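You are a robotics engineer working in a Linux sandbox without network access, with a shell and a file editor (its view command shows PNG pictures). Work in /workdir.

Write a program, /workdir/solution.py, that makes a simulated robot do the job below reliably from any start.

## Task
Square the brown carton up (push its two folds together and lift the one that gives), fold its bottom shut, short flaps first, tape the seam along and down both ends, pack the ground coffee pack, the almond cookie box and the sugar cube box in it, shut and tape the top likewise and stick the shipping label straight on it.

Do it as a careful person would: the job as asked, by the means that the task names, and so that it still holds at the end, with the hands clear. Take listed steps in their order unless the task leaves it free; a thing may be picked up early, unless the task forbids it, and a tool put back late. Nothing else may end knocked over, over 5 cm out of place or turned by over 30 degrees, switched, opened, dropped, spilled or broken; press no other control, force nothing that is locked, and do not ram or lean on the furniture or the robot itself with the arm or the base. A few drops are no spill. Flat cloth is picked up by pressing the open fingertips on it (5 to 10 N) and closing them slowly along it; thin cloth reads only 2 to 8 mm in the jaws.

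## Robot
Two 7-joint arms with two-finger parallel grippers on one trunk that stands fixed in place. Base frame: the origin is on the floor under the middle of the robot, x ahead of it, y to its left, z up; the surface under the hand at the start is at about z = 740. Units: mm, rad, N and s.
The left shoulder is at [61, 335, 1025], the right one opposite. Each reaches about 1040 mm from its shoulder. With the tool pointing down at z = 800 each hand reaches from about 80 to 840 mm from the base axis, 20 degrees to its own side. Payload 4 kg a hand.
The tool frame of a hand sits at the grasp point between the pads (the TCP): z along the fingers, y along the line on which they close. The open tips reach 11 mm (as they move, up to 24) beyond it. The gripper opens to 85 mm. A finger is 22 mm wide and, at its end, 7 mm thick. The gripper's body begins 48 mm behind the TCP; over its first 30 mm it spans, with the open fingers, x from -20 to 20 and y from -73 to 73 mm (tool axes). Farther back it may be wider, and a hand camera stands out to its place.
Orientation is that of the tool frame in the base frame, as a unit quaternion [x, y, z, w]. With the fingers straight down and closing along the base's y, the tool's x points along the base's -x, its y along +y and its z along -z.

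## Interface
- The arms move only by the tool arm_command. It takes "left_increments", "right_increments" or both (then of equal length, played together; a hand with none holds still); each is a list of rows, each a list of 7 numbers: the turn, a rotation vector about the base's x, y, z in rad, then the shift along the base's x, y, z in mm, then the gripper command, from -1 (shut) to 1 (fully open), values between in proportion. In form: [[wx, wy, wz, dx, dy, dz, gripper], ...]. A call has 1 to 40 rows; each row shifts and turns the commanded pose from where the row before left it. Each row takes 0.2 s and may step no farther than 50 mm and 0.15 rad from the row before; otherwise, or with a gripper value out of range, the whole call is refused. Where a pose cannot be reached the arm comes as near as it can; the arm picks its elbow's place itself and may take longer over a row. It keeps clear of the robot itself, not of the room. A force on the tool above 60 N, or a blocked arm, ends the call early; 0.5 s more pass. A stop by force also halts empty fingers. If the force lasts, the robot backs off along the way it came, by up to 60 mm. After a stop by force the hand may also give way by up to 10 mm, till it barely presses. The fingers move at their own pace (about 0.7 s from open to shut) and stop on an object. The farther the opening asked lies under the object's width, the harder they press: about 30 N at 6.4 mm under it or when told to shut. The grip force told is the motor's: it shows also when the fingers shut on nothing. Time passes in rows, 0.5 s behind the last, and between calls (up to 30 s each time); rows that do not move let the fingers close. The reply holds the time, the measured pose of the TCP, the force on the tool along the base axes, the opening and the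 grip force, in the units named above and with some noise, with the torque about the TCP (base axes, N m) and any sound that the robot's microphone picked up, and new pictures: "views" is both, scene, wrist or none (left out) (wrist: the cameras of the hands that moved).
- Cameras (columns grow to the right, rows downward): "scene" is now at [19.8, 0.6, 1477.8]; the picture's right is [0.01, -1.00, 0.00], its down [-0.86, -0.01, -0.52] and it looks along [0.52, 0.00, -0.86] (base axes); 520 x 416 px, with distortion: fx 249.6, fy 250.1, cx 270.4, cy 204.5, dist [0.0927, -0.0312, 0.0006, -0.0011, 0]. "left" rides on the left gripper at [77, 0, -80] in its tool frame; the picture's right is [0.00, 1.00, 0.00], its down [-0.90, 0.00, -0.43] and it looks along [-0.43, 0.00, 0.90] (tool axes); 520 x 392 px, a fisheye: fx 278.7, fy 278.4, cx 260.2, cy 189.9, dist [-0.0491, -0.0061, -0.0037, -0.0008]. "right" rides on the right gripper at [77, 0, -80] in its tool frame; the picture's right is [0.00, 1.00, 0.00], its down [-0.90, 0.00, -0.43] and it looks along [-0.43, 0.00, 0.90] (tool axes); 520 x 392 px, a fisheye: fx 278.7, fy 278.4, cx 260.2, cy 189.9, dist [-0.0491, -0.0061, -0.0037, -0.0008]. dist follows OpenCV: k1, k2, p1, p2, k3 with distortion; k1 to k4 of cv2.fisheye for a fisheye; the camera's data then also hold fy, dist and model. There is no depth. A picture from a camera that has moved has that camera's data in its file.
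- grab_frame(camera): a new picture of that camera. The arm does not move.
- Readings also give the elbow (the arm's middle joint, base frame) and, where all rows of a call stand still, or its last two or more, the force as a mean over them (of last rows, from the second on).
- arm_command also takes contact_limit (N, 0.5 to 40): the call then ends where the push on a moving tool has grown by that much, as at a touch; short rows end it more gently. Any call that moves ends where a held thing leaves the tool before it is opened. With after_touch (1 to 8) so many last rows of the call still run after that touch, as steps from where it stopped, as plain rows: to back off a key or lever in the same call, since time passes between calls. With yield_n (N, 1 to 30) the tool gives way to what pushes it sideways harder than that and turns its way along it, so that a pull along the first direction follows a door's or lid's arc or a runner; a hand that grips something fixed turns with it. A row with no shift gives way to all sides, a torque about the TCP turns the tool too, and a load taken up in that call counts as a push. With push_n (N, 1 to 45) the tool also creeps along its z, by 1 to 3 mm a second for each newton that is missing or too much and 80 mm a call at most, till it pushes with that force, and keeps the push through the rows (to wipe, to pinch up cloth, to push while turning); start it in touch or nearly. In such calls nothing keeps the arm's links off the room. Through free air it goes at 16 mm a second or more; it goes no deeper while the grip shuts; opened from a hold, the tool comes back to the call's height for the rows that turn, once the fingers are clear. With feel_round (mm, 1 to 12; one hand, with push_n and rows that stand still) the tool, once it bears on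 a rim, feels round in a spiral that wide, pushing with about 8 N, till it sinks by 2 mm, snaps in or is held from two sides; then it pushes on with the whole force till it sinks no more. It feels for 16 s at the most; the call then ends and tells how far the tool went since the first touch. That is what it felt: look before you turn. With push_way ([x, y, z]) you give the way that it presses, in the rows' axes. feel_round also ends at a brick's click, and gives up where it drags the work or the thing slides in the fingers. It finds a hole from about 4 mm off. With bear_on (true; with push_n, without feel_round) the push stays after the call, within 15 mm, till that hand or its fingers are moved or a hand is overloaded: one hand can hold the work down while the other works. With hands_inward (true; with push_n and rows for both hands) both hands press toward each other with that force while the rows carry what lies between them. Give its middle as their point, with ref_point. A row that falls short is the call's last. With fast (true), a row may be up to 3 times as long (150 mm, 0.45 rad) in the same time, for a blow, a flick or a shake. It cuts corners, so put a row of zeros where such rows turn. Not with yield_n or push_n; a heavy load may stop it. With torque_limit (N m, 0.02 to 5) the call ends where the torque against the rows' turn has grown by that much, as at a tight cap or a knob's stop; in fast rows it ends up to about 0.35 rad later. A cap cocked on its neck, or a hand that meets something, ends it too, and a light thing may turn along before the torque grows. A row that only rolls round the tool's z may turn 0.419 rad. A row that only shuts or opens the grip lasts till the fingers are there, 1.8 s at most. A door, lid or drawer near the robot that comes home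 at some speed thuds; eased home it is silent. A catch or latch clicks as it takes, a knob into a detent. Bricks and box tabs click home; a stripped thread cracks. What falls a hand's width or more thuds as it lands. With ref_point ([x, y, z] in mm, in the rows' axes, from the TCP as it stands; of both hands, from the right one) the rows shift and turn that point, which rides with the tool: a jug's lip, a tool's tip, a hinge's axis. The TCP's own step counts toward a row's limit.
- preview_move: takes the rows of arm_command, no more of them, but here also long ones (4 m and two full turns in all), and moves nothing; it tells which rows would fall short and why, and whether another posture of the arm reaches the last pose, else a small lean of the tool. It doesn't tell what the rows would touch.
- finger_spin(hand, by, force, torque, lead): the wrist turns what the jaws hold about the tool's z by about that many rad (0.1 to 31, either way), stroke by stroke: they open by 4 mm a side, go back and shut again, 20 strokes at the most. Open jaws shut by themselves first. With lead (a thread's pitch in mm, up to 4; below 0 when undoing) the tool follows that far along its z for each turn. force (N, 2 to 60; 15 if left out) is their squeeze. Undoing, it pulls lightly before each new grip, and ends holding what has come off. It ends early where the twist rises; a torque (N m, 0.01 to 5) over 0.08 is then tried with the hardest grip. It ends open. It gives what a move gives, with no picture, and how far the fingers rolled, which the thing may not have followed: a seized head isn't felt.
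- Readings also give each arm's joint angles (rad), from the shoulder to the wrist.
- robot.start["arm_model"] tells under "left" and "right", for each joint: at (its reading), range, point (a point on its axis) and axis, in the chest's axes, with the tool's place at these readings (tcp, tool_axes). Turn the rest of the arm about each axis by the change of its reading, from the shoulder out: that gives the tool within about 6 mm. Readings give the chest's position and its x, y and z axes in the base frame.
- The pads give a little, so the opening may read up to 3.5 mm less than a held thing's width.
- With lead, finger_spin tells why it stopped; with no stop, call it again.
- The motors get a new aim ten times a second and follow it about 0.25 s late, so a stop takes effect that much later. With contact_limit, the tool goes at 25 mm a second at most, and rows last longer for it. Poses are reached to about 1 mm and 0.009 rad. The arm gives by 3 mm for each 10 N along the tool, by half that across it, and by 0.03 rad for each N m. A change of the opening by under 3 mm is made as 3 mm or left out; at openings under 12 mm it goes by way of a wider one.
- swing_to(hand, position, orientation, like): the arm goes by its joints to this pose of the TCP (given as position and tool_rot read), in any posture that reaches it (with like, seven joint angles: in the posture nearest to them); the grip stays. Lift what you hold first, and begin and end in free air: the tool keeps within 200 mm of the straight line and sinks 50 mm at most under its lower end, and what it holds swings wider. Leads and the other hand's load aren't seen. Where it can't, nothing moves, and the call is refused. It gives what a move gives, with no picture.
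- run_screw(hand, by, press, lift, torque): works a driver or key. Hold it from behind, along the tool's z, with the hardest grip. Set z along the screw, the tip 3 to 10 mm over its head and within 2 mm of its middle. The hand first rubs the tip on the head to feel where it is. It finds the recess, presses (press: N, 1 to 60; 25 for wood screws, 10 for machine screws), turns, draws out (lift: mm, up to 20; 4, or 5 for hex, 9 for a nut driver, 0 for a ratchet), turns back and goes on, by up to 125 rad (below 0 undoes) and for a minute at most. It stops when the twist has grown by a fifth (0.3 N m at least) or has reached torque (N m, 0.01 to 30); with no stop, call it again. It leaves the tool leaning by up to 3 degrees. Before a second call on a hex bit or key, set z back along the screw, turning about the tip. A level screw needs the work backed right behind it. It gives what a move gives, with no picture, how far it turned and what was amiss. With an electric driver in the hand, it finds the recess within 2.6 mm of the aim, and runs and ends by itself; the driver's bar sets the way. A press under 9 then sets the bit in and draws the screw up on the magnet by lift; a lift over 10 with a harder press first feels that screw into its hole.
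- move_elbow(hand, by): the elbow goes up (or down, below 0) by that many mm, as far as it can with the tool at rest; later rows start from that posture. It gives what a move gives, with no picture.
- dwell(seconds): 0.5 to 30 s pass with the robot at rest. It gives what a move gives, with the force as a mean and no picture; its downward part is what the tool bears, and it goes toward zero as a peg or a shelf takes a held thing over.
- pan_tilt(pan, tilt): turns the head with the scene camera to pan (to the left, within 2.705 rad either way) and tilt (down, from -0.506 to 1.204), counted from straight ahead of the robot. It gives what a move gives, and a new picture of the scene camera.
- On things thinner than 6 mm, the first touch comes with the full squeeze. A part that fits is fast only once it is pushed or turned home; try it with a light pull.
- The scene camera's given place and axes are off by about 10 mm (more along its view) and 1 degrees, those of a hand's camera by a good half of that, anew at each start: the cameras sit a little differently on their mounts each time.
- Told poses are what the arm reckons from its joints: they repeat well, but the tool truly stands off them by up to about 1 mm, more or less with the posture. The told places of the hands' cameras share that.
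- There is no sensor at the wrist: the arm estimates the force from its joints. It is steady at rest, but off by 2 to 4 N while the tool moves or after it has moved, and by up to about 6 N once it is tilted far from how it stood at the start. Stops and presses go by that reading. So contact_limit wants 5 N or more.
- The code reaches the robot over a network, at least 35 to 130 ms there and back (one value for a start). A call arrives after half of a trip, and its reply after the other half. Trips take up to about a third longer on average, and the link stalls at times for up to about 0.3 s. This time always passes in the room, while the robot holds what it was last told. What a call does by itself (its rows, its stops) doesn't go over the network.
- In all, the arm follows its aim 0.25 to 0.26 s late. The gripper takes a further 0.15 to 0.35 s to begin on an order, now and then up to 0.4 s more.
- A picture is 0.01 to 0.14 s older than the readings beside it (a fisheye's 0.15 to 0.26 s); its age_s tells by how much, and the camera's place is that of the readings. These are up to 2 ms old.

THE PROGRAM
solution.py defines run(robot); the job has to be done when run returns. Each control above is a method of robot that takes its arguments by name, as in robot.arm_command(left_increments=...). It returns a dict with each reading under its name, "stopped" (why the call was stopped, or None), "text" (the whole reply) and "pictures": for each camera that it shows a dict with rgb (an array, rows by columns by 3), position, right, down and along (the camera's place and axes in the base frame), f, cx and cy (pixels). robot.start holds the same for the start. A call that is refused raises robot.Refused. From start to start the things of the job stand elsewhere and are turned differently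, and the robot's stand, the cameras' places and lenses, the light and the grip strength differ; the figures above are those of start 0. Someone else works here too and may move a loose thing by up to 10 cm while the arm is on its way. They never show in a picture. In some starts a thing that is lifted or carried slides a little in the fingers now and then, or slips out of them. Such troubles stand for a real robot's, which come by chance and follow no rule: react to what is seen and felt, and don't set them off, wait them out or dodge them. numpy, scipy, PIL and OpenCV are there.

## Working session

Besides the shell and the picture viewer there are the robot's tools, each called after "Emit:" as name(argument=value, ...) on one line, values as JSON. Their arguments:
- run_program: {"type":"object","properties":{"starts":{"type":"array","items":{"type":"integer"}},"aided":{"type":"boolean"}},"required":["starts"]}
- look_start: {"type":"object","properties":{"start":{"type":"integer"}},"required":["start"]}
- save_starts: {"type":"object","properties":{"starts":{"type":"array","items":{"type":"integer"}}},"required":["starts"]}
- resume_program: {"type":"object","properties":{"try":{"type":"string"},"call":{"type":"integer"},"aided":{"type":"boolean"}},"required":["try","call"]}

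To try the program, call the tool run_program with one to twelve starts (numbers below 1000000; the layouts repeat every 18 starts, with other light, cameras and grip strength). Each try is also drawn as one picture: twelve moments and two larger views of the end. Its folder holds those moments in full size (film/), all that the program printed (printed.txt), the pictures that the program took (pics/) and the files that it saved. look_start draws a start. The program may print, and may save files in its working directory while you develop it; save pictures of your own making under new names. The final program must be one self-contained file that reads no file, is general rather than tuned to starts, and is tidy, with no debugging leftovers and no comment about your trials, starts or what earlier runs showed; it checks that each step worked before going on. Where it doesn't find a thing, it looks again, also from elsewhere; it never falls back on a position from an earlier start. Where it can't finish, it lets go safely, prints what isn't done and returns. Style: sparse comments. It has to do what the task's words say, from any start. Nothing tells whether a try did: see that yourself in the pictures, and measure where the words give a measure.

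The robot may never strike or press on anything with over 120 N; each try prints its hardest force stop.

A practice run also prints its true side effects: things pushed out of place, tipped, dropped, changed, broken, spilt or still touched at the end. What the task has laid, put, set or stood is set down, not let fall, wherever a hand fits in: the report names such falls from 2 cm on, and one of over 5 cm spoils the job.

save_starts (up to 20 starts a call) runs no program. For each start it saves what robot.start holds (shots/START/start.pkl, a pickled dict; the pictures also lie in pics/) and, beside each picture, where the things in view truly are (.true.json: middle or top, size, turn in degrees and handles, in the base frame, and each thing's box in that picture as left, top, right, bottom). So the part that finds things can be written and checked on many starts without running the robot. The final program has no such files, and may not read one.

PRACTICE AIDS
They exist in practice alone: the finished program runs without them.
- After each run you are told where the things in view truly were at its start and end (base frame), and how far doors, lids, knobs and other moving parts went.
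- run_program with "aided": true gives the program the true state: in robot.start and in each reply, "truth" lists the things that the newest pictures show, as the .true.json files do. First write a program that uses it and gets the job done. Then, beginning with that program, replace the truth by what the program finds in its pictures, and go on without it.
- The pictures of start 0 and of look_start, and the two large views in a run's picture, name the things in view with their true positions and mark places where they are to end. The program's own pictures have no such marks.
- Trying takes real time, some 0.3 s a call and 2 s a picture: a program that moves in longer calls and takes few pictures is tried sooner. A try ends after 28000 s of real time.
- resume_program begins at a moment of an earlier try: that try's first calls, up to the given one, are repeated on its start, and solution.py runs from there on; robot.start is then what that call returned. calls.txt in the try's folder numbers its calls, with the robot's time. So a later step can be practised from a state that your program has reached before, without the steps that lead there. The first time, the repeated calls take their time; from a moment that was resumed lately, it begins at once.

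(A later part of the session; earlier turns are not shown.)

Emit:
run_program(starts=[300,301,302,303,304,305,306,307,308,309,310,311])

```text
start 300: the program ran to its end; ended at 777 s after 366 calls; force stops 0; side effects: none; picture: runs/054_start300/film.png
truly, at the start (base frame, mm): brown carton middle [568.0, -253.0, 742.0], turned -89.0 degrees; ground coffee pack middle [437.0, -29.0, 760.0], turned 3.0 degrees; brown carton inside top [523.0, -254.0, 813.0], turned -89.0 degrees; almond cookie box middle [451.0, 82.0, 759.0], turned 110.0 degrees; sugar cube box middle [579.0, -66.0, 755.0], turned -154.0 degrees; shipping label middle [688.0, -61.0, 815.0], turned -90.0 degrees; brown carton back wall middle [571.0, -393.0, 751.0], turned to 178.0 degrees (shut 90.0, open 0.0); brown carton back bottom flap middle [484.0, -395.0, 751.0], turned to 0.0 degrees (shut 90.0, open 0.0); brown carton back top flap middle [657.0, -391.0, 751.0], turned to 0.0 degrees (shut 90.0, open 0.0); brown carton front bottom flap middle [481.0, -255.0, 742.0], turned to 0.0 degrees (shut 90.0, open 0.0); brown carton left wall middle [567.0, -223.0, 748.0], turned to 2.0 degrees (shut 90.0, open 0.0); red tape gun middle [511.0, -591.0, 769.0], turned 1.0 degrees; brown carton left bottom flap middle [484.0, -225.0, 748.0], turned to 0.0 degrees (shut 90.0, open 0.0); brown carton front top flap middle [654.0, -251.0, 742.0], turned to 0.0 degrees (shut 90.0, open 0.0); label feeder middle [718.0, -61.0, 777.0], turned -90.0 degrees; brown carton left top flap middle [649.0, -221.0, 748.0], turned to 0.0 degrees (shut 90.0, open 0.0)
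truly, at the end (base frame, mm): brown carton middle [464.0, -139.0, 792.0], turned 17.0 degrees; shipping label middle [478.0, -173.0, 845.0], turned -73.0 degrees; red tape gun middle [512.0, -592.0, 769.0], turned 0.0 degrees; brown carton back top flap middle [502.0, -240.0, 843.0], turned to 90.1 degrees (shut 90.0, open 0.0); brown carton left top flap middle [424.0, -225.0, 839.0], turned to 89.9 degrees (shut 90.0, open 0.0); brown carton back wall middle [512.0, -275.0, 792.0], turned to 92.6 degrees (shut 90.0, open 0.0); brown carton left wall middle [391.0, -237.0, 792.0], turned to 87.4 degrees (shut 90.0, open 0.0); brown carton front top flap middle [474.0, -173.0, 843.0], turned to 90.2 degrees (shut 90.0, open 0.0); brown carton right top flap middle [552.0, -189.0, 839.0], turned to 89.9 degrees (shut 90.0, open 0.0); red napkin middle [702.0, 221.0, 748.0], its own corners [[672.0, 348.0, 741.0], [741.0, 166.0, 754.0], [719.0, 268.0, 755.0], [830.0, 215.0, 749.0]], 36% lying open; brown carton right wall middle [585.0, -177.0, 792.0], turned to 87.4 degrees (shut 90.0, open 0.0); carton leaflet middle [824.0, -424.0, 873.0], turned -88.0 degrees
truly, parts that move: brown carton back wall turns from 90 (shut) to 0 (open) degrees: 178 at the start, 51 to 178 on the way, 92.6 at the end; brown carton back bottom flap turns from 90 (shut) to 0 (open) degrees: 0 at the start, -46.7 to 90.3 on the way, 90 at the end; brown carton back top flap turns from 90 (shut) to 0 (open) degrees: 0 at the start, -79.5 to 90.3 on the way, 90.1 at the end; brown carton front bottom flap turns from 90 (shut) to 0 (open) degrees: 0 at the start, -33.7 to 90.3 on the way, 90 at the end; brown carton left wall turns from 90 (shut) to 0 (open) degrees: 2 at the start, 2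 to 129 on the way, 87.4 at the end; brown carton left bottom flap turns from 90 (shut) to 0 (open) degrees: 0 at the start, 0 to 110.6 on the way, 89.7 at the end; brown carton front top flap turns from 90 (shut) to 0 (open) degrees: 0 at the start, -75.9 to 90.3 on the way, 90.2 at the end; brown carton left top flap turns from 90 (shut) to 0 (open) degrees: 0 at the start, 0 to 107.8 on the way, 89.9 at the end

start 301: the program ran to its end; ended at 767 s after 376 calls; force stops 0; side effects: none; picture: runs/054_start301/film.png
truly, at the start (base frame, mm): brown carton middle [560.0, -85.0, 742.0], turned -119.0 degrees; ground coffee pack middle [378.0, 87.0, 760.0], turned 165.0 degrees; brown carton inside top [521.0, -63.0, 813.0], turned -119.0 degrees; almond cookie box middle [497.0, 228.0, 759.0], turned -81.0 degrees; sugar cube box middle [352.0, 195.0, 755.0], turned 153.0 degrees; shipping label middle [628.0, 152.0, 815.0], turned -128.0 degrees; brown carton back wall middle [492.0, -207.0, 751.0], turned to 178.0 degrees (shut 90.0, open 0.0); brown carton left wall middle [575.0, -59.0, 748.0], turned to 2.0 degrees (shut 90.0, open 0.0); brown carton back bottom flap middle [417.0, -165.0, 751.0], turned to 0.0 degrees (shut 90.0, open 0.0); brown carton back top flap middle [567.0, -249.0, 751.0], turned to 0.0 degrees (shut 90.0, open 0.0); brown carton front bottom flap middle [485.0, -43.0, 742.0], turned to 0.0 degrees (shut 90.0, open 0.0); brown carton left bottom flap middle [503.0, -18.0, 748.0], turned to 0.0 degrees (shut 90.0, open 0.0); brown carton front top flap middle [635.0, -127.0, 742.0], turned to 0.0 degrees (shut 90.0, open 0.0); brown carton left top flap middle [647.0, -99.0, 748.0], turned to 0.0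 degrees (shut 90.0, open 0.0); label feeder middle [652.0, 134.0, 777.0], turned -128.0 degrees; red napkin middle [652.0, 371.0, 748.0], its own corners [[622.0, 498.0, 741.0], [691.0, 316.0, 754.0], [669.0, 418.0, 755.0], [780.0, 365.0, 749.0]], 36% lying open
truly, at the end (base frame, mm): brown carton middle [467.0, -141.0, 792.0], turned 15.0 degrees; shipping label middle [481.0, -174.0, 845.0], turned -75.0 degrees; red tape gun middle [498.0, -450.0, 769.0], turned 12.0 degrees; brown carton back top flap middle [501.0, -243.0, 843.0], turned to 90.0 degrees (shut 90.0, open 0.0); brown carton back wall middle [510.0, -278.0, 792.0], turned to 92.6 degrees (shut 90.0, open 0.0); brown carton left top flap middle [424.0, -225.0, 839.0], turned to 89.9 degrees (shut 90.0, open 0.0); red napkin middle [652.0, 370.0, 747.0], its own corners [[622.0, 498.0, 741.0], [692.0, 312.0, 757.0], [669.0, 418.0, 755.0], [780.0, 365.0, 749.0]], 37% lying open; brown carton left wall middle [390.0, -236.0, 792.0], turned to 87.4 degrees (shut 90.0, open 0.0); brown carton right top flap middle [553.0, -193.0, 839.0], turned to 89.9 degrees (shut 90.0, open 0.0); brown carton front top flap middle [477.0, -175.0, 843.0], turned to 90.2 degrees (shut 90.0, open 0.0); label feeder middle [652.0, 134.0, 777.0], turned -128.0 degrees; brown carton right wall middle [587.0, -183.0, 792.0], turned to 87.4 degrees (shut 90.0, open 0.0)
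truly, parts that move: brown carton back wall turns from 90 (shut) to 0 (open) degrees: 178 at the start, 51.2 to 178 on the way, 92.6 at the end; brown carton left wall turns from 90 (shut) to 0 (open) degrees: 2 at the start, 2 to 128.8 on the way, 87.4 at the end; brown carton back bottom flap turns from 90 (shut) to 0 (open) degrees: 0 at the start, -50.9 to 90.2 on the way, 90 at the end; brown carton back top flap turns from 90 (shut) to 0 (open) degrees: 0 at the start, -21.4 to 90.3 on the way, 90 at the end; brown carton front bottom flap turns from 90 (shut) to 0 (open) degrees: 0 at the start, -27 to 90.3 on the way, 90 at the end; brown carton left bottom flap turns from 90 (shut) to 0 (open) degrees: 0 at the start, 0 to 111.9 on the way, 89.7 at the end; brown carton front top flap turns from 90 (shut) to 0 (open) degrees: 0 at the start, -7.1 to 90.3 on the way, 90.2 at the end; brown carton left top flap turns from 90 (shut) to 0 (open) degrees: 0 at the start, 0 to 106.7 on the way, 89.9 at the end
The taping was broken off: the held thing slipped out.

start 302: the program ran to its end; ended at 345 s after 185 calls; force stops 0; side effects: none; picture: runs/054_start302/film.png
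truly, at the start (base frame, mm): brown carton middle [429.0, -135.0, 742.0], turned -72.0 degrees; ground coffee pack middle [381.0, 84.0, 760.0], turned 1.0 degrees; brown carton inside top [387.0, -149.0, 813.0], turned -72.0 degrees; almond cookie box middle [442.0, 238.0, 759.0], turned -100.0 degrees; sugar cube box middle [512.0, 117.0, 755.0], turned 173.0 degrees; shipping label middle [668.0, 101.0, 815.0], turned -93.0 degrees; brown carton back wall middle [473.0, -268.0, 751.0], turned to 178.0 degrees (shut 90.0, open 0.0); brown carton back top flap middle [555.0, -241.0, 751.0], turned to 0.0 degrees (shut 90.0, open 0.0); brown carton back bottom flap middle [391.0, -295.0, 751.0], turned to 0.0 degrees (shut 90.0, open 0.0); brown carton front top flap middle [511.0, -108.0, 742.0], turned to 0.0 degrees (shut 90.0, open 0.0); brown carton left wall middle [420.0, -107.0, 748.0], turned to 2.0 degrees (shut 90.0, open 0.0); brown carton left top flap middle [498.0, -81.0, 748.0], turned to 0.0 degrees (shut 90.0, open 0.0); brown carton front bottom flap middle [347.0, -163.0, 742.0], turned to 0.0 degrees (shut 90.0, open 0.0); brown carton left bottom flap middle [341.0, -133.0, 748.0], turned to 0.0 degrees (shut 90.0, open 0.0); label feeder middle [698.0, 99.0, 777.0], turned -93.0 degrees; red tape gun middle [515.0, -456.0, 769.0], turned 1.0 degrees
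truly, at the end (base frame, mm): brown carton middle [473.0, -139.0, 861.0], turned -166.0 degrees; ground coffee pack middle [381.0, 84.0, 760.0], turned 1.0 degrees; brown carton inside top [491.0, -208.0, 906.0], turned -166.0 degrees; almond cookie box middle [442.0, 238.0, 759.0], turned -100.0 degrees; sugar cube box middle [512.0, 117.0, 755.0], turned 173.0 degrees; shipping label middle [668.0, 101.0, 815.0], turned -93.0 degrees; brown carton back bottom flap middle [496.0, -252.0, 934.0], turned to 52.7 degrees (shut 90.0, open 0.0); red tape gun middle [485.0, -518.0, 767.0], turned 47.0 degrees; brown carton back wall middle [503.0, -279.0, 861.0], turned to 92.5 degrees (shut 90.0, open 0.0); brown carton right bottom flap middle [424.0, -227.0, 909.0], turned to 88.6 degrees (shut 90.0, open 0.0); brown carton right wall middle [389.0, -234.0, 861.0], turned to 87.5 degrees (shut 90.0, open 0.0); brown carton front bottom flap middle [480.0, -166.0, 934.0], turned to 52.8 degrees (shut 90.0, open 0.0); brown carton left bottom flap middle [552.0, -192.0, 909.0], turned to 88.6 degrees (shut 90.0, open 0.0); brown carton back top flap middle [503.0, -278.0, 775.0], turned to 1.7 degrees (shut 90.0, open 0.0); red napkin middle [653.0, 371.0, 748.0], its own corners [[622.0, 498.0, 741.0], [691.0, 316.0, 754.0], [669.0, 418.0, 755.0], [780.0, 365.0, 749.0]], 36% lying open; brown carton right top flap middle [389.0, -234.0, 779.0], turned to 0.1 degrees (shut 90.0, open 0.0)
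truly, parts that move: brown carton back wall turns from 90 (shut) to 0 (open) degrees: 178 at the start, 51.1 to 178 on the way, 92.5 at the end; brown carton back top flap turns from 90 (shut) to 0 (open) degrees: 0 at the start, -1 to 13.8 on the way, 1.7 at the end; brown carton back bottom flap turns from 90 (shut) to 0 (open) degrees: 0 at the start, -41.1 to 90.3 on the way, 52.7 at the end; brown carton front top flap turns from 90 (shut) to 0 (open) degrees: 0 at the start, 0 to 13.3 on the way, 0.7 at the end; brown carton left wall turns from 90 (shut) to 0 (open) degrees: 2 at the start, 2 to 128.9 on the way, 87.5 at the end; brown carton left top flap turns from 90 (shut) to 0 (open) degrees: 0 at the start, 0 to 0 on the way, 0 at the end; brown carton front bottom flap turns from 90 (shut) to 0 (open) degrees: 0 at the start, -40.7 to 90.3 on the way, 52.8 at the end; brown carton left bottom flap turns from 90 (shut) to 0 (open) degrees: 0 at the start, 0 to 111.7 on the way, 88.6 at the end
The taping was broken off: the tape gun isn't to be found.
Stopped: the tape gun isn't to be found. Not done: taping the bottom, turning the carton over, opening the top, packing, folding the top, taping the top, labelling.

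start 303: the program ran to its end; ended at 640 s after 318 calls; force stops 0; side effects: none; picture: runs/054_start303/film.png
truly, at the start (base frame, mm): brown carton middle [429.0, -149.0, 742.0], turned -76.0 degrees; ground coffee pack middle [433.0, 23.0, 760.0], turned -11.0 degrees; brown carton inside top [386.0, -159.0, 813.0], turned -76.0 degrees; almond cookie box middle [487.0, 151.0, 759.0], turned -131.0 degrees; sugar cube box middle [725.0, -33.0, 755.0], turned -152.0 degrees; shipping label middle [697.0, 102.0, 815.0], turned -77.0 degrees; red tape gun middle [514.0, -463.0, 769.0], turned 6.0 degrees; brown carton back top flap middle [546.0, -265.0, 751.0], turned to 0.0 degrees (shut 90.0, open 0.0); brown carton back wall middle [462.0, -285.0, 751.0], turned to 178.0 degrees (shut 90.0, open 0.0); brown carton back bottom flap middle [378.0, -305.0, 751.0], turned to 0.0 degrees (shut 90.0, open 0.0); carton leaflet middle [842.0, -355.0, 873.0], turned -78.0 degrees; brown carton left top flap middle [502.0, -100.0, 748.0], turned to 0.0 degrees (shut 90.0, open 0.0); brown carton left wall middle [422.0, -120.0, 748.0], turned to 2.0 degrees (shut 90.0, open 0.0); brown carton front top flap middle [513.0, -129.0, 742.0], turned to 0.0 degrees (shut 90.0, open 0.0); label feeder middle [726.0, 109.0, 777.0], turned -77.0 degrees; brown carton left bottom flap middle [342.0, -139.0, 748.0], turned to 0.0 degrees (shut 90.0, open 0.0)
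truly, at the end (base frame, mm): brown carton middle [477.0, -133.0, 792.0], turned 5.0 degrees; shipping label middle [485.0, -167.0, 845.0], turned -85.0 degrees; red tape gun middle [516.0, -469.0, 769.0], turned 5.0 degrees; brown carton back top flap middle [492.0, -240.0, 843.0], turned to 90.1 degrees (shut 90.0, open 0.0); brown carton back wall middle [495.0, -275.0, 792.0], turned to 92.5 degrees (shut 90.0, open 0.0); brown carton left top flap middle [420.0, -208.0, 839.0], turned to 89.9 degrees (shut 90.0, open 0.0); brown carton right top flap middle [552.0, -200.0, 839.0], turned to 89.9 degrees (shut 90.0, open 0.0); brown carton front top flap middle [480.0, -168.0, 843.0], turned to 90.2 degrees (shut 90.0, open 0.0); brown carton left wall middle [385.0, -213.0, 792.0], turned to 87.5 degrees (shut 90.0, open 0.0); red napkin middle [702.0, 321.0, 748.0], its own corners [[672.0, 448.0, 741.0], [741.0, 266.0, 754.0], [719.0, 368.0, 755.0], [830.0, 315.0, 749.0]], 36% lying open; brown carton right wall middle [588.0, -196.0, 792.0], turned to 87.5 degrees (shut 90.0, open 0.0)
truly, parts that move: brown carton back top flap turns from 90 (shut) to 0 (open) degrees: 0 at the start, -77.9 to 90.3 on the way, 90.1 at the end; brown carton back wall turns from 90 (shut) to 0 (open) degrees: 178 at the start, 51.4 to 178 on the way, 92.5 at the end; brown carton back bottom flap turns from 90 (shut) to 0 (open) degrees: 0 at the start, -35.2 to 90.3 on the way, 90 at the end; brown carton left top flap turns from 90 (shut) to 0 (open) degrees: 0 at the start, 0 to 108.4 on the way, 89.9 at the end; brown carton left wall turns from 90 (shut) to 0 (open) degrees: 2 at the start, 2 to 128.6 on the way, 87.5 at the end; brown carton front top flap turns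 from 90 (shut) to 0 (open) degrees: 0 at the start, -71.8 to 90.3 on the way, 90.2 at the end; brown carton left bottom flap turns from 90 (shut) to 0 (open) degrees: 0 at the start, 0 to 111.3 on the way, 89.7 at the end; brown carton right wall turns from 90 (shut) to 0 (open) degrees: 2 at the start, 2 to 88.9 on the way, 87.5 at the end

start 304: the program ran to its end; ended at 654 s after 319 calls; force stops 0; side effects: none; picture: runs/054_start304/film.png
truly, at the start (base frame, mm): brown carton middle [450.0, -195.0, 742.0], turned -90.0 degrees; ground coffee pack middle [385.0, -15.0, 760.0], turned 2.0 degrees; brown carton inside top [405.0, -195.0, 813.0], turned -90.0 degrees; almond cookie box middle [519.0, -40.0, 759.0], turned 159.0 degrees; sugar cube box middle [519.0, 96.0, 755.0], turned 44.0 degrees; shipping label middle [625.0, 25.0, 815.0], turned -90.0 degrees; label feeder middle [655.0, 25.0, 777.0], turned -90.0 degrees; red napkin middle [652.0, 271.0, 748.0], its own corners [[622.0, 398.0, 741.0], [691.0, 216.0, 754.0], [669.0, 318.0, 755.0], [780.0, 265.0, 749.0]], 36% lying open; brown carton back wall middle [450.0, -335.0, 751.0], turned to 178.0 degrees (shut 90.0, open 0.0); brown carton back bottom flap middle [364.0, -335.0, 751.0], turned to 0.0 degrees (shut 90.0, open 0.0); brown carton back top flap middle [536.0, -335.0, 751.0], turned to 0.0 degrees (shut 90.0, open 0.0); red tape gun middle [494.0, -568.0, 769.0], turned 5.0 degrees; brown carton left top flap middle [533.0, -165.0, 748.0], turned to 0.0 degrees (shut 90.0, open 0.0); brown carton front bottom flap middle [364.0, -195.0, 742.0], turned to 0.0 degrees (shut 90.0, open 0.0); brown carton left wall middle [450.0, -165.0, 748.0], turned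 to 2.0 degrees (shut 90.0, open 0.0); brown carton front top flap middle [536.0, -195.0, 742.0], turned to 0.0 degrees (shut 90.0, open 0.0)
truly, at the end (base frame, mm): brown carton middle [486.0, -138.0, 792.0], turned 13.0 degrees; shipping label middle [499.0, -172.0, 845.0], turned -76.0 degrees; red tape gun middle [496.0, -573.0, 769.0], turned 4.0 degrees; brown carton back top flap middle [517.0, -242.0, 843.0], turned to 90.0 degrees (shut 90.0, open 0.0); brown carton left top flap middle [441.0, -221.0, 839.0], turned to 89.9 degrees (shut 90.0, open 0.0); brown carton back wall middle [525.0, -277.0, 792.0], turned to 92.7 degrees (shut 90.0, open 0.0); brown carton left wall middle [406.0, -231.0, 792.0], turned to 87.3 degrees (shut 90.0, open 0.0); red napkin middle [652.0, 271.0, 748.0], its own corners [[622.0, 398.0, 741.0], [691.0, 216.0, 754.0], [669.0, 318.0, 755.0], [780.0, 265.0, 749.0]], 36% lying open; brown carton front top flap middle [494.0, -173.0, 843.0], turned to 90.2 degrees (shut 90.0, open 0.0); brown carton right top flap middle [570.0, -194.0, 839.0], turned to 89.9 degrees (shut 90.0, open 0.0); brown carton right wall middle [605.0, -184.0, 792.0], turned to 87.3 degrees (shut 90.0, open 0.0)
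truly, parts that move: brown carton back wall turns from 90 (shut) to 0 (open) degrees: 178 at the start, 51.5 to 178 on the way, 92.7 at the end; brown carton back bottom flap turns from 90 (shut) to 0 (open) degrees: 0 at the start, -49.2 to 90.2 on the way, 90 at the end; brown carton back top flap turns from 90 (shut) to 0 (open) degrees: 0 at the start, -74.9 to 90.3 on the way, 90 at the end; brown carton left top flap turns from 90 (shut) to 0 (open) degrees: 0 at the start, 0 to 108.3 on the way, 89.9 at the end; brown carton front bottom flap turns from 90 (shut) to 0 (open) degrees: 0 at the start, -28.9 to 90.3 on the way, 90 at the end; brown carton left wall turns from 90 (shut) to 0 (open) degrees: 2 at the start, 2 to 128.5 on the way, 87.3 at the end; brown carton front top flap turns from 90 (shut) to 0 (open) degrees: 0 at the start, -68.5 to 90.3 on the way, 90.2 at the end; brown carton left bottom flap turns from 90 (shut) to 0 (open) degrees: 0 at the start, 0 to 109.4 on the way, 89.7 at the end

start 305: the program ran to its end; ended at 714 s after 345 calls; force stops 0; side effects: none; picture: runs/054_start305/film.png
truly, at the start (base frame, mm): brown carton middle [429.0, -206.0, 742.0], turned -78.0 degrees; ground coffee pack middle [367.0, -19.0, 760.0], turned 30.0 degrees; brown carton inside top [386.0, -215.0, 813.0], turned -78.0 degrees; almond cookie box middle [366.0, 93.0, 759.0], turned -13.0 degrees; sugar cube box middle [514.0, 24.0, 755.0], turned -113.0 degrees; shipping label middle [653.0, 36.0, 815.0], turned -88.0 degrees; brown carton back wall middle [458.0, -343.0, 751.0], turned to 178.0 degrees (shut 90.0, open 0.0); label feeder middle [683.0, 37.0, 777.0], turned -88.0 degrees; brown carton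 back top flap middle [542.0, -325.0, 751.0], turned to 0.0 degrees (shut 90.0, open 0.0); brown carton back bottom flap middle [373.0, -360.0, 751.0], turned to 0.0 degrees (shut 90.0, open 0.0); brown carton left wall middle [423.0, -176.0, 748.0], turned to 2.0 degrees (shut 90.0, open 0.0); brown carton front top flap middle [514.0, -188.0, 742.0], turned to 0.0 degrees (shut 90.0, open 0.0); brown carton left top flap middle [504.0, -159.0, 748.0], turned to 0.0 degrees (shut 90.0, open 0.0); brown carton front bottom flap middle [345.0, -223.0, 742.0], turned to 0.0 degrees (shut 90.0, open 0.0); red napkin middle [652.0, 271.0, 748.0], its own corners [[622.0, 398.0, 741.0], [691.0, 216.0, 754.0], [669.0, 318.0, 755.0], [780.0, 265.0, 749.0]], 36% lying open; brown carton left bottom flap middle [343.0, -193.0, 748.0], turned to 0.0 degrees (shut 90.0, open 0.0)
truly, at the end (base frame, mm): brown carton middle [491.0, -144.0, 792.0], turned 13.0 degrees; shipping label middle [505.0, -177.0, 845.0], turned -76.0 degrees; red tape gun middle [534.0, -534.0, 769.0], turned 12.0 degrees; brown carton back top flap middle [522.0, -248.0, 843.0], turned to 90.1 degrees (shut 90.0, open 0.0); brown carton left top flap middle [446.0, -227.0, 839.0], turned to 89.9 degrees (shut 90.0, open 0.0); brown carton back wall middle [530.0, -283.0, 792.0], turned to 92.5 degrees (shut 90.0, open 0.0); brown carton left wall middle [411.0, -237.0, 792.0], turned to 87.5 degrees (shut 90.0, open 0.0); red napkin middle [652.0, 271.0, 748.0], its own corners [[622.0, 398.0, 741.0], [691.0, 216.0, 754.0], [669.0, 318.0, 755.0], [780.0, 265.0, 749.0]], 36% lying open; brown carton front top flap middle [499.0, -179.0, 843.0], turned to 90.2 degrees (shut 90.0, open 0.0); brown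 carton right top flap middle [575.0, -200.0, 839.0], turned to 89.9 degrees (shut 90.0, open 0.0); brown carton right wall middle [610.0, -190.0, 792.0], turned to 87.5 degrees (shut 90.0, open 0.0)
truly, parts that move: brown carton back wall turns from 90 (shut) to 0 (open) degrees: 178 at the start, 51 to 178 on the way, 92.5 at the end; brown carton back top flap turns from 90 (shut) to 0 (open) degrees: 0 at the start, -80.1 to 90.3 on the way, 90.1 at the end; brown carton back bottom flap turns from 90 (shut) to 0 (open) degrees: 0 at the start, -31.3 to 90.3 on the way, 90 at the end; brown carton left wall turns from 90 (shut) to 0 (open) degrees: 2 at the start, 2 to 129 on the way, 87.5 at the end; brown carton front top flap turns from 90 (shut) to 0 (open) degrees: 0 at the start, -72.6 to 90.3 on the way, 90.2 at the end; brown carton left top flap turns from 90 (shut) to 0 (open) degrees: 0 at the start, 0 to 106.9 on the way, 89.9 at the end; brown carton front bottom flap turns from 90 (shut) to 0 (open) degrees: 0 at the start, -48 to 90.3 on the way, 90 at the end; brown carton left bottom flap turns from 90 (shut) to 0 (open) degrees: 0 at the start, 0 to 110.5 on the way, 89.7 at the end
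The taping was broken off: the held thing slipped out.

start 306: the program ran to its end; ended at 744 s after 362 calls; force stops 0; side effects: none; picture: runs/054_start306/film.png
truly, at the start (base frame, mm): brown carton middle [360.0, -152.0, 742.0], turned -106.0 degrees; ground coffee pack middle [356.0, 32.0, 760.0], turned 5.0 degrees; brown carton inside top [317.0, -140.0, 813.0], turned -106.0 degrees; almond cookie box middle [275.0, 252.0, 759.0], turned -153.0 degrees; sugar cube box middle [463.0, 172.0, 755.0], turned 114.0 degrees; shipping label middle [531.0, 31.0, 815.0], turned -93.0 degrees; brown carton back top flap middle [403.0, -311.0, 751.0], turned to 0.0 degrees (shut 90.0, open 0.0); brown carton front top flap middle [442.0, -177.0, 742.0], turned to 0.0 degrees (shut 90.0, open 0.0); brown carton left top flap middle [447.0, -147.0, 748.0], turned to 0.0 degrees (shut 90.0, open 0.0); brown carton back wall middle [320.0, -287.0, 751.0], turned to 178.0 degrees (shut 90.0, open 0.0); label feeder middle [561.0, 29.0, 777.0], turned -93.0 degrees; red tape gun middle [456.0, -470.0, 769.0], turned 5.0 degrees; brown carton left wall middle [368.0, -123.0, 748.0], turned to 2.0 degrees (shut 90.0, open 0.0); brown carton back bottom flap middle [238.0, -262.0, 751.0], turned to 0.0 degrees (shut 90.0, open 0.0); red napkin middle [552.0, 371.0, 748.0], its own corners [[522.0, 498.0, 741.0], [591.0, 316.0, 754.0], [569.0, 418.0, 755.0], [680.0, 365.0, 749.0]], 36% lying open; brown carton front bottom flap middle [277.0, -128.0, 742.0], turned to 0.0 degrees (shut 90.0, open 0.0)
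truly, at the end (base frame, mm): brown carton middle [468.0, -152.0, 792.0], turned 19.0 degrees; shipping label middle [446.0, 159.0, 740.0], turned -103.0 degrees; red tape gun middle [458.0, -472.0, 769.0], turned 4.0 degrees; red napkin middle [552.0, 371.0, 748.0], its own corners [[522.0, 498.0, 741.0], [591.0, 316.0, 754.0], [569.0, 418.0, 755.0], [680.0, 365.0, 749.0]], 36% lying open; brown carton back top flap middle [508.0, -253.0, 843.0], turned to 90.2 degrees (shut 90.0, open 0.0); brown carton left top flap middle [430.0, -239.0, 839.0], turned to 89.9 degrees (shut 90.0, open 0.0); brown carton back wall middle [519.0, -286.0, 792.0], turned to 92.6 degrees (shut 90.0, open 0.0); brown carton left wall middle [397.0, -252.0, 792.0], turned to 87.4 degrees (shut 90.0, open 0.0); brown carton front top flap middle [479.0, -186.0, 843.0], turned to 90.3 degrees (shut 90.0, open 0.0); brown carton right top flap middle [557.0, -200.0, 839.0], turned to 89.9 degrees (shut 90.0, open 0.0); brown carton right wall middle [590.0, -187.0, 792.0], turned to 87.4 degrees (shut 90.0, open 0.0)
truly, parts that move: brown carton back top flap turns from 90 (shut) to 0 (open) degrees: 0 at the start, -77.3 to 90.3 on the way, 90.2 at the end; brown carton front top flap turns from 90 (shut) to 0 (open) degrees: 0 at the start, -77.2 to 90.3 on the way, 90.3 at the end; brown carton left top flap turns from 90 (shut) to 0 (open) degrees: 0 at the start, 0 to 106.9 on the way, 89.9 at the end; brown carton back wall turns from 90 (shut) to 0 (open) degrees: 178 at the start, 51.3 to 178 on the way, 92.6 at the end; brown carton left wall turns from 90 (shut) to 0 (open) degrees: 2 at the start, 2 to 128.7 on the way, 87.4 at the end; brown carton back bottom flap turns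 from 90 (shut) to 0 (open) degrees: 0 at the start, -48.5 to 90.3 on the way, 90 at the end; brown carton front bottom flap turns from 90 (shut) to 0 (open) degrees: 0 at the start, -32.7 to 90.3 on the way, 90 at the end; brown carton left bottom flap turns from 90 (shut) to 0 (open) degrees: 0 at the start, 0 to 109.9 on the way, 89.7 at the end
Stopped: the label isn't to be found. Not done: labelling.

start 307: the program ran to its end; ended at 725 s after 350 calls; force stops 0; side effects: none; picture: runs/054_start307/film.png
truly, at the start (base frame, mm): brown carton middle [518.0, -214.0, 742.0], turned -31.0 degrees; ground coffee pack middle [307.0, -26.0, 760.0], turned -1.0 degrees; brown carton inside top [495.0, -252.0, 813.0], turned -31.0 degrees; almond cookie box middle [290.0, 109.0, 759.0], turned -11.0 degrees; sugar cube box middle [431.0, 22.0, 755.0], turned -124.0 degrees; shipping label middle [582.0, 26.0, 815.0], turned -85.0 degrees; brown carton back bottom flap middle [593.0, -361.0, 751.0], turned to 0.0 degrees (shut 90.0, open 0.0); red tape gun middle [425.0, -581.0, 769.0], turned 6.0 degrees; brown carton front bottom flap middle [473.0, -288.0, 742.0], turned to 0.0 degrees (shut 90.0, open 0.0); brown carton back wall middle [638.0, -287.0, 751.0], turned to 178.0 degrees (shut 90.0, open 0.0); brown carton left bottom flap middle [450.0, -269.0, 748.0], turned to 0.0 degrees (shut 90.0, open 0.0); brown carton left wall middle [492.0, -199.0, 748.0], turned to 2.0 degrees (shut 90.0, open 0.0); label feeder middle [612.0, 29.0, 777.0], turned -85.0 degrees; brown carton back top flap middle [683.0, -214.0, 751.0], turned to 0.0 degrees (shut 90.0, open 0.0); brown carton front top flap middle [563.0, -141.0,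 742.0], turned to 0.0 degrees (shut 90.0, open 0.0); brown carton left top flap middle [535.0, -128.0, 748.0], turned to 0.0 degrees (shut 90.0, open 0.0)
truly, at the end (base frame, mm): brown carton middle [479.0, -166.0, 792.0], turned 14.0 degrees; shipping label middle [492.0, -197.0, 845.0], turned -75.0 degrees; red tape gun middle [426.0, -582.0, 769.0], turned 6.0 degrees; brown carton back top flap middle [511.0, -269.0, 843.0], turned to 90.0 degrees (shut 90.0, open 0.0); brown carton left top flap middle [435.0, -250.0, 839.0], turned to 89.9 degrees (shut 90.0, open 0.0); brown carton back wall middle [520.0, -303.0, 792.0], turned to 92.5 degrees (shut 90.0, open 0.0); brown carton left wall middle [401.0, -260.0, 792.0], turned to 87.5 degrees (shut 90.0, open 0.0); red napkin middle [602.0, 271.0, 748.0], its own corners [[572.0, 398.0, 741.0], [641.0, 216.0, 754.0], [619.0, 318.0, 755.0], [730.0, 265.0, 749.0]], 36% lying open; brown carton front top flap middle [487.0, -200.0, 843.0], turned to 90.2 degrees (shut 90.0, open 0.0); brown carton right top flap middle [564.0, -219.0, 839.0], turned to 89.9 degrees (shut 90.0, open 0.0); brown carton right wall middle [598.0, -209.0, 792.0], turned to 87.5 degrees (shut 90.0, open 0.0)
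truly, parts that move: brown carton back bottom flap turns from 90 (shut) to 0 (open) degrees: 0 at the start, -50.8 to 90.3 on the way, 90 at the end; brown carton front bottom flap turns from 90 (shut) to 0 (open) degrees: 0 at the start, -26.5 to 90.3 on the way, 90 at the end; brown carton back wall turns from 90 (shut) to 0 (open) degrees: 178 at the start, 51.2 to 178 on the way, 92.5 at the end; brown carton left bottom flap turns from 90 (shut) to 0 (open) degrees: 0 at the start, 0 to 111 on the way, 89.7 at the end; brown carton left wall turns from 90 (shut) to 0 (open) degrees: 2 at the start, 2 to 128.8 on the way, 87.5 at the end; brown carton back top flap turns from 90 (shut) to 0 (open) degrees: 0 at the start, -78.1 to 90.3 on the way, 90 at the end; brown carton front top flap turns from 90 (shut) to 0 (open) degrees: 0 at the start, -76.6 to 90.3 on the way, 90.2 at the end; brown carton left top flap turns from 90 (shut) to 0 (open) degrees: 0 at the start, 0 to 108.5 on the way, 89.9 at the end

start 308: the program ran to its end; ended at 152 s after 66 calls; force stops 0; side effects: none; picture: runs/054_start308/film.png
truly, at the start (base frame, mm): brown carton middle [356.0, -51.0, 742.0], turned -92.0 degrees; ground coffee pack middle [312.0, 165.0, 760.0], turned 90.0 degrees; brown carton inside top [311.0, -50.0, 813.0], turned -92.0 degrees; almond cookie box middle [316.0, 297.0, 759.0], turned -21.0 degrees; sugar cube box middle [431.0, 173.0, 755.0], turned -70.0 degrees; shipping label middle [552.0, 194.0, 815.0], turned -81.0 degrees; carton leaflet middle [702.0, -136.0, 873.0], turned -93.0 degrees; brown carton back top flap middle [437.0, -194.0, 751.0], turned to 0.0 degrees (shut 90.0, open 0.0); brown carton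 front top flap middle [442.0, -54.0, 742.0], turned to 0.0 degrees (shut 90.0, open 0.0); brown carton left top flap middle [439.0, -24.0, 748.0], turned to 0.0 degrees (shut 90.0, open 0.0); label feeder middle [582.0, 199.0, 777.0], turned -81.0 degrees; brown carton back wall middle [351.0, -191.0, 751.0], turned to 178.0 degrees (shut 90.0, open 0.0); brown carton left wall middle [357.0, -21.0, 748.0], turned to 2.0 degrees (shut 90.0, open 0.0); red tape gun middle [378.0, -360.0, 769.0], turned 0.0 degrees; red napkin middle [552.0, 421.0, 748.0], its own corners [[522.0, 548.0, 741.0], [591.0, 366.0, 754.0], [569.0, 468.0, 755.0], [680.0, 415.0, 749.0]], 36% lying open; brown carton back bottom flap middle [265.0, -188.0, 751.0], turned to 0.0 degrees (shut 90.0, open 0.0)
truly, at the end (base frame, mm): brown carton middle [474.0, 61.0, 842.0], turned -103.0 degrees; ground coffee pack middle [312.0, 165.0, 760.0], turned 90.0 degrees; brown carton inside top [415.0, 2.0, 853.0], turned -103.0 degrees; almond cookie box middle [316.0, 297.0, 759.0], turned -21.0 degrees; sugar cube box middle [431.0, 173.0, 755.0], turned -70.0 degrees; shipping label middle [552.0, 194.0, 815.0], turned -81.0 degrees; red tape gun middle [378.0, -360.0, 769.0], turned 0.0 degrees; red napkin middle [552.0, 421.0, 748.0], its own corners [[522.0, 548.0, 741.0], [591.0, 366.0, 754.0], [569.0, 468.0, 755.0], [680.0, 415.0, 749.0]], 36% lying open; label feeder middle [582.0, 199.0, 777.0], turned -81.0 degrees; brown carton front bottom flap middle [390.0, 80.0, 842.0], turned to 0.1 degrees (shut 90.0, open 0.0); brown carton left bottom flap middle [381.0, 24.0, 943.0], turned to 0.0 degrees (shut 90.0, open 0.0); brown carton left wall middle [461.0, 6.0, 943.0], turned to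 81.5 degrees (shut 90.0, open 0.0); brown carton front top flap middle [558.0, 43.0, 842.0], turned to 0.1 degrees (shut 90.0, open 0.0); brown carton left top flap middle [542.0, -12.0, 943.0], turned to 0.0 degrees (shut 90.0, open 0.0)
truly, parts that move: brown carton back top flap turns from 90 (shut) to 0 (open) degrees: 0 at the start, 0 to 0.1 on the way, 0.1 at the end; brown carton front top flap turns from 90 (shut) to 0 (open) degrees: 0 at the start, 0 to 0.1 on the way, 0.1 at the end; brown carton left top flap turns from 90 (shut) to 0 (open) degrees: 0 at the start, 0 to 0 on the way, 0 at the end; brown carton back wall turns from 90 (shut) to 0 (open) degrees: 178 at the start, 51.6 to 178 on the way, 98.5 at the end; brown carton left wall turns from 90 (shut) to 0 (open) degrees: 2 at the start, 2 to 128.4 on the way, 81.5 at the end; brown carton back bottom flap turns from 90 (shut) to 0 (open) degrees: 0 at the start, 0 to 0 on the way, -0 at the end; brown carton left bottom flap turns from 90 (shut) to 0 (open) degrees: 0 at the start, 0 to 0 on the way, 0 at the end; brown carton front bottom flap turns from 90 (shut) to 0 (open) degrees: 0 at the start, 0 to 0.1 on the way, 0.1 at the end
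Stopped: the carton slipped from between the hands. Not done: standing it bottom up, folding the bottom, taping the bottom, turning the carton over, opening the top, packing, folding the top, taping the top, labelling.

start 309: the program ran to its end; ended at 712 s after 336 calls; force stops 0; side effects: none; picture: runs/054_start309/film.png
truly, at the start (base frame, mm): brown carton middle [433.0, -181.0, 742.0], turned -92.0 degrees; ground coffee pack middle [281.0, -91.0, 760.0], turned -88.0 degrees; brown carton inside top [389.0, -179.0, 813.0], turned -92.0 degrees; almond cookie box middle [325.0, 45.0, 759.0], turned 88.0 degrees; sugar cube box middle [475.0, -22.0, 755.0], turned 176.0 degrees; shipping label middle [567.0, 22.0, 815.0], turned -91.0 degrees; brown carton back top flap middle [516.0, -323.0, 751.0], turned to 0.0 degrees (shut 90.0, open 0.0); brown carton back wall middle [429.0, -321.0, 751.0], turned to 178.0 degrees (shut 90.0, open 0.0); red tape gun middle [419.0, -553.0, 769.0], turned 1.0 degrees; carton leaflet middle [794.0, -332.0, 873.0], turned -77.0 degrees; brown carton left bottom flap middle [352.0, -148.0, 748.0], turned to 0.0 degrees (shut 90.0, open 0.0); label feeder middle [597.0, 22.0, 777.0], turned -91.0 degrees; brown carton back bottom flap middle [343.0, -318.0, 751.0], turned to 0.0 degrees (shut 90.0, open 0.0); brown carton left wall middle [434.0, -151.0, 748.0], turned to 2.0 degrees (shut 90.0, open 0.0); brown carton front top flap middle [520.0, -183.0, 742.0], turned to 0.0 degrees (shut 90.0, open 0.0); brown carton front bottom flap middle [347.0, -178.0, 742.0], turned to 0.0 degrees (shut 90.0, open 0.0)
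truly, at the end (base frame, mm): brown carton middle [446.0, -109.0, 792.0], turned 19.0 degrees; shipping label middle [462.0, -143.0, 845.0], turned -72.0 degrees; red tape gun middle [422.0, -551.0, 769.0], turned 1.0 degrees; red napkin middle [602.0, 271.0, 748.0], its own corners [[572.0, 398.0, 741.0], [641.0, 216.0, 754.0], [619.0, 318.0, 755.0], [730.0, 265.0, 749.0]], 36% lying open; brown carton back top flap middle [486.0, -210.0, 843.0], turned to 90.1 degrees (shut 90.0, open 0.0); brown carton back wall middle [498.0, -243.0, 792.0], turned to 92.4 degrees (shut 90.0, open 0.0); brown carton left top flap middle [409.0, -197.0, 839.0], turned to 89.9 degrees (shut 90.0, open 0.0); brown carton left wall middle [376.0, -209.0, 792.0], turned to 87.6 degrees (shut 90.0, open 0.0); brown carton right top flap middle [535.0, -156.0, 839.0], turned to 89.9 degrees (shut 90.0, open 0.0); brown carton front top flap middle [458.0, -143.0, 843.0], turned to 90.2 degrees (shut 90.0, open 0.0); carton leaflet middle [794.0, -332.0, 873.0], turned -77.0 degrees
truly, parts that move: brown carton back top flap turns from 90 (shut) to 0 (open) degrees: 0 at the start, -78.1 to 90.3 on the way, 90.1 at the end; brown carton back wall turns from 90 (shut) to 0 (open) degrees: 178 at the start, 51 to 178 on the way, 92.4 at the end; brown carton left bottom flap turns from 90 (shut) to 0 (open) degrees: 0 at the start, 0 to 109.4 on the way, 89.7 at the end; brown carton back bottom flap turns from 90 (shut) to 0 (open) degrees: 0 at the start, -49.8 to 90.3 on the way, 90 at the end; brown carton left wall turns from 90 (shut) to 0 (open) degrees: 2 at the start, 2 to 129 on the way, 87.6 at the end; brown carton front top flap turns from 90 (shut) to 0 (open) degrees: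 0 at the start, -73.5 to 90.3 on the way, 90.2 at the end; brown carton front bottom flap turns from 90 (shut) to 0 (open) degrees: 0 at the start, -28.4 to 90.3 on the way, 90 at the end; brown carton left top flap turns from 90 (shut) to 0 (open) degrees: 0 at the start, 0 to 106.9 on the way, 89.9 at the end

start 310: the program ran to its end; ended at 658 s after 315 calls; force stops 0; side effects: none; picture: runs/054_start310/film.png
truly, at the start (base frame, mm): brown carton middle [401.0, -117.0, 742.0], turned -80.0 degrees; ground coffee pack middle [268.0, 71.0, 760.0], turned 168.0 degrees; brown carton inside top [357.0, -125.0, 813.0], turned -80.0 degrees; almond cookie box middle [273.0, 234.0, 759.0], turned 123.0 degrees; sugar cube box middle [446.0, 121.0, 755.0], turned -172.0 degrees; shipping label middle [545.0, 132.0, 815.0], turned -78.0 degrees; label feeder middle [574.0, 138.0, 777.0], turned -78.0 degrees; red napkin middle [552.0, 371.0, 748.0], its own corners [[522.0, 498.0, 741.0], [591.0, 316.0, 754.0], [569.0, 418.0, 755.0], [680.0, 365.0, 749.0]], 36% lying open; brown carton back wall middle [426.0, -254.0, 751.0], turned to 178.0 degrees (shut 90.0, open 0.0); brown carton back bottom flap middle [341.0, -270.0, 751.0], turned to 0.0 degrees (shut 90.0, open 0.0); brown carton back top flap middle [511.0, -239.0, 751.0], turned to 0.0 degrees (shut 90.0, open 0.0); brown carton left wall middle [396.0, -87.0, 748.0], turned to 2.0 degrees (shut 90.0, open 0.0); brown carton front bottom flap middle [316.0, -132.0, 742.0], turned to 0.0 degrees (shut 90.0, open 0.0); brown carton front top flap middle [486.0, -101.0, 742.0], turned to 0.0 degrees (shut 90.0, open 0.0); brown carton left bottom flap middle [315.0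, -102.0, 748.0], turned to 0.0 degrees (shut 90.0, open 0.0); brown carton left top flap middle [477.0, -73.0, 748.0], turned to 0.0 degrees (shut 90.0, open 0.0)
truly, at the end (base frame, mm): brown carton middle [449.0, -120.0, 792.0], turned 21.0 degrees; shipping label middle [467.0, -150.0, 845.0], turned -69.0 degrees; red tape gun middle [462.0, -445.0, 769.0], turned 2.0 degrees; red napkin middle [552.0, 371.0, 748.0], its own corners [[522.0, 498.0, 741.0], [591.0, 316.0, 754.0], [569.0, 418.0, 755.0], [680.0, 365.0, 749.0]], 36% lying open; brown carton back top flap middle [492.0, -219.0, 843.0], turned to 90.1 degrees (shut 90.0, open 0.0); brown carton left top flap middle [415.0, -209.0, 839.0], turned to 89.9 degrees (shut 90.0, open 0.0); brown carton back wall middle [505.0, -252.0, 792.0], turned to 92.1 degrees (shut 90.0, open 0.0); brown carton left wall middle [382.0, -223.0, 792.0], turned to 87.9 degrees (shut 90.0, open 0.0); label feeder middle [574.0, 138.0, 777.0], turned -78.0 degrees; brown carton front top flap middle [462.0, -153.0, 843.0], turned to 90.2 degrees (shut 90.0, open 0.0); brown carton right top flap middle [539.0, -163.0, 839.0], turned to 89.9 degrees (shut 90.0, open 0.0)
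truly, parts that move: brown carton back wall turns from 90 (shut) to 0 (open) degrees: 178 at the start, 51.2 to 178 on the way, 92.1 at the end; brown carton back bottom flap turns from 90 (shut) to 0 (open) degrees: 0 at the start, -52.5 to 90.3 on the way, 90 at the end; brown carton back top flap turns from 90 (shut) to 0 (open) degrees: 0 at the start, -80 to 90.3 on the way, 90.1 at the end; brown carton left wall turns from 90 (shut) to 0 (open) degrees: 2 at the start, 2 to 128.8 on the way, 87.9 at the end; brown carton front bottom flap turns from 90 (shut) to 0 (open) degrees: 0 at the start, -27.6 to 90.3 on the way, 90 at the end; brown carton front top flap turns from 90 (shut) to 0 (open) degrees: 0 at the start, -74.4 to 90.3 on the way, 90.2 at the end; brown carton left bottom flap turns from 90 (shut) to 0 (open) degrees: 0 at the start, 0 to 112.1 on the way, 89.7 at the end; brown carton left top flap turns from 90 (shut) to 0 (open) degrees: 0 at the start, 0 to 106.4 on the way, 89.9 at the end

start 311: the program ran to its end; ended at 715 s after 361 calls; force stops 0; side effects: none; picture: runs/054_start311/film.png
truly, at the start (base frame, mm): brown carton middle [567.0, -167.0, 742.0], turned -59.0 degrees; ground coffee pack middle [494.0, 28.0, 760.0], turned 9.0 degrees; brown carton inside top [529.0, -190.0, 813.0], turned -59.0 degrees; almond cookie box middle [498.0, 163.0, 759.0], turned 93.0 degrees; sugar cube box middle [614.0, 103.0, 755.0], turned -106.0 degrees; shipping label middle [706.0, 77.0, 815.0], turned -94.0 degrees; brown carton back bottom flap middle [567.0, -331.0, 751.0], turned to 0.0 degrees (shut 90.0, open 0.0); brown carton front bottom flap middle [494.0, -212.0, 742.0], turned to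 0.0 degrees (shut 90.0, open 0.0); brown carton left bottom flap middle [481.0, -184.0, 748.0], turned to 0.0 degrees (shut 90.0, open 0.0); label feeder middle [736.0, 75.0, 777.0], turned -94.0 degrees; brown carton back wall middle [640.0, -286.0, 751.0], turned to 178.0 degrees (shut 90.0, open 0.0); brown carton left wall middle [552.0, -141.0, 748.0], turned to 2.0 degrees (shut 90.0, open 0.0); red napkin middle [752.0, 321.0, 748.0], its own corners [[722.0, 448.0, 741.0], [791.0, 267.0, 754.0], [769.0, 368.0, 755.0], [880.0, 315.0, 749.0]], 36% lying open; red tape gun middle [604.0, -508.0, 769.0], turned -4.0 degrees; brown carton left top flap middle [622.0, -98.0, 748.0], turned to 0.0 degrees (shut 90.0, open 0.0); brown carton back top flap middle [714.0, -241.0, 751.0], turned to 0.0 degrees (shut 90.0, open 0.0)
truly, at the end (base frame, mm): brown carton middle [499.0, -107.0, 792.0], turned 15.0 degrees; shipping label middle [511.0, -138.0, 845.0], turned -75.0 degrees; red tape gun middle [604.0, -510.0, 769.0], turned -4.0 degrees; brown carton back top flap middle [532.0, -210.0, 843.0], turned to 90.1 degrees (shut 90.0, open 0.0); brown carton left top flap middle [456.0, -192.0, 839.0], turned to 89.9 degrees (shut 90.0, open 0.0); brown carton back wall middle [541.0, -245.0, 792.0], turned to 92.5 degrees (shut 90.0, open 0.0); brown carton left wall middle [421.0, -202.0, 792.0], turned to 87.5 degrees (shut 90.0, open 0.0); brown carton front top flap middle [508.0, -142.0, 843.0], turned to 90.2 degrees (shut 90.0, open 0.0); brown carton right top flap middle [584.0, -160.0, 839.0], turned to 89.9 degrees (shut 90.0, open 0.0); red napkin middle [752.0, 321.0, 748.0], its own corners [[722.0, 448.0, 741.0], [791.0, 267.0, 754.0], [769.0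, 368.0, 755.0], [880.0, 315.0, 749.0]], 36% lying open
truly, parts that move: brown carton back bottom flap turns from 90 (shut) to 0 (open) degrees: 0 at the start, -29.6 to 90.3 on the way, 90 at the end; brown carton front bottom flap turns from 90 (shut) to 0 (open) degrees: 0 at the start, -46.7 to 90.3 on the way, 90 at the end; brown carton left bottom flap turns from 90 (shut) to 0 (open) degrees: 0 at the start, 0 to 112.3 on the way, 89.7 at the end; brown carton back wall turns from 90 (shut) to 0 (open) degrees: 178 at the start, 51.3 to 178 on the way, 92.5 at the end; brown carton left wall turns from 90 (shut) to 0 (open) degrees: 2 at the start, 2 to 128.7 on the way, 87.5 at the end; brown carton left top flap turns from 90 (shut) to 0 (open) degrees: 0 at the start, 0 to 108.2 on the way, 89.9 at the end; brown carton back top flap turns from 90 (shut) to 0 (open) degrees: 0 at the start, -72.4 to 90.3 on the way, 90.1 at the end; brown carton front top flap turns from 90 (shut) to 0 (open) degrees: 0 at the start, -63.9 to 90.3 on the way, 90.2 at the end
```

```bash
cd /workdir; tail -22 runs/054_start308/calls.txt | cut -c1-260; echo; sed -n 105,150p runs/054_start302/calls.txt | cut -c1-200; ls runs/054_start302/pics | tail -70 | tr '\n' ' '
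```

```text
45 92.9 s arm_command
46 95.1 s arm_command
47 97.0 s arm_command
48 109.6 s dwell
49 113.3 s arm_command
50 117.1 s arm_command
51 117.2 s grab_frame
52 118.9 s arm_command
53 122.9 s arm_command
54 126.0 s swing_to
55 129.1 s arm_command
56 130.2 s arm_command
57 132.0 s arm_command
58 135.0 s arm_command
59 136.9 s arm_command
60 139.2 s arm_command
61 143.3 s arm_command
62 145.2 s arm_command
63 146.4 s arm_command
64 147.3 s arm_command
65 148.3 s arm_command
66 151.7 s arm_command

105 236.7 s arm_command
106 236.7 s grab_frame
107 238.3 s arm_command
108 243.3 s arm_command
109 245.4 s arm_command
110 245.5 s grab_frame
111 247.1 s arm_command
112 248.5 s pan_tilt
113 248.5 s grab_frame
114 250.7 s pan_tilt
115 250.7 s grab_frame
116 253.2 s pan_tilt
117 253.3 s grab_frame
118 255.5 s pan_tilt
119 255.5 s grab_frame
120 258.6 s arm_command
121 258.7 s grab_frame
122 260.9 s arm_command
123 261.0 s grab_frame
124 263.3 s arm_command
125 263.3 s grab_frame
126 266.3 s arm_command
127 266.4 s grab_frame
128 268.6 s arm_command
129 268.7 s grab_frame
130 271.4 s arm_command
131 271.4 s grab_frame
132 274.8 s arm_command
133 274.9 s grab_frame
134 278.1 s arm_command
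135 280.5 s arm_command
136 280.5 s grab_frame
137 282.8 s arm_command
138 282.8 s grab_frame
139 285.1 s arm_command
140 285.1 s grab_frame
141 288.2 s arm_command
142 288.2 s grab_frame
143 290.5 s arm_command
144 290.6 s grab_frame
145 292.9 s arm_command
146 292.9 s grab_frame
147 295.4 s arm_command
148 296.6 s pan_tilt
149 296.7 s grab_frame
150 299.0 s pan_tilt
145_scene.json 145_scene.png 147_left.json 147_left.png 149_left.json 149_left.png 151_left.json 151_left.png 153_left.json 153_left.png 155_left.json 155_left.png 158_left.json 158_left.png 160_left.json 160_left.png 163_right.json 163_right.png 165_right.json 165_right.png 167_right.json 167_right.png 170_right.json 170_right.png 172_right.json 172_right.png 174_right.json 174_right.png 176_scene.json 176_scene.png 177_scene.json 177_scene.png 178_scene.json 178_scene.png 179_scene.json 179_scene.png 180_scene.json 180_scene.png 181_scene.json 181_scene.png 182_scene.json 182_scene.png 183_scene.json 183_scene.png 185_left.json 185_left.png 187_left.json 187_left.png 189_left.json 189_left.png 191_left.json 191_left.png 193_left.json 193_left.png 195_left.json 195_left.png 198_left.json 198_left.png 201_right.json 201_right.png 203_right.json 203_right.png 205_right.json 205_right.png 207_right.json 207_right.png 209_right.json 209_right.png 212_right.json 212_right.png 
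```

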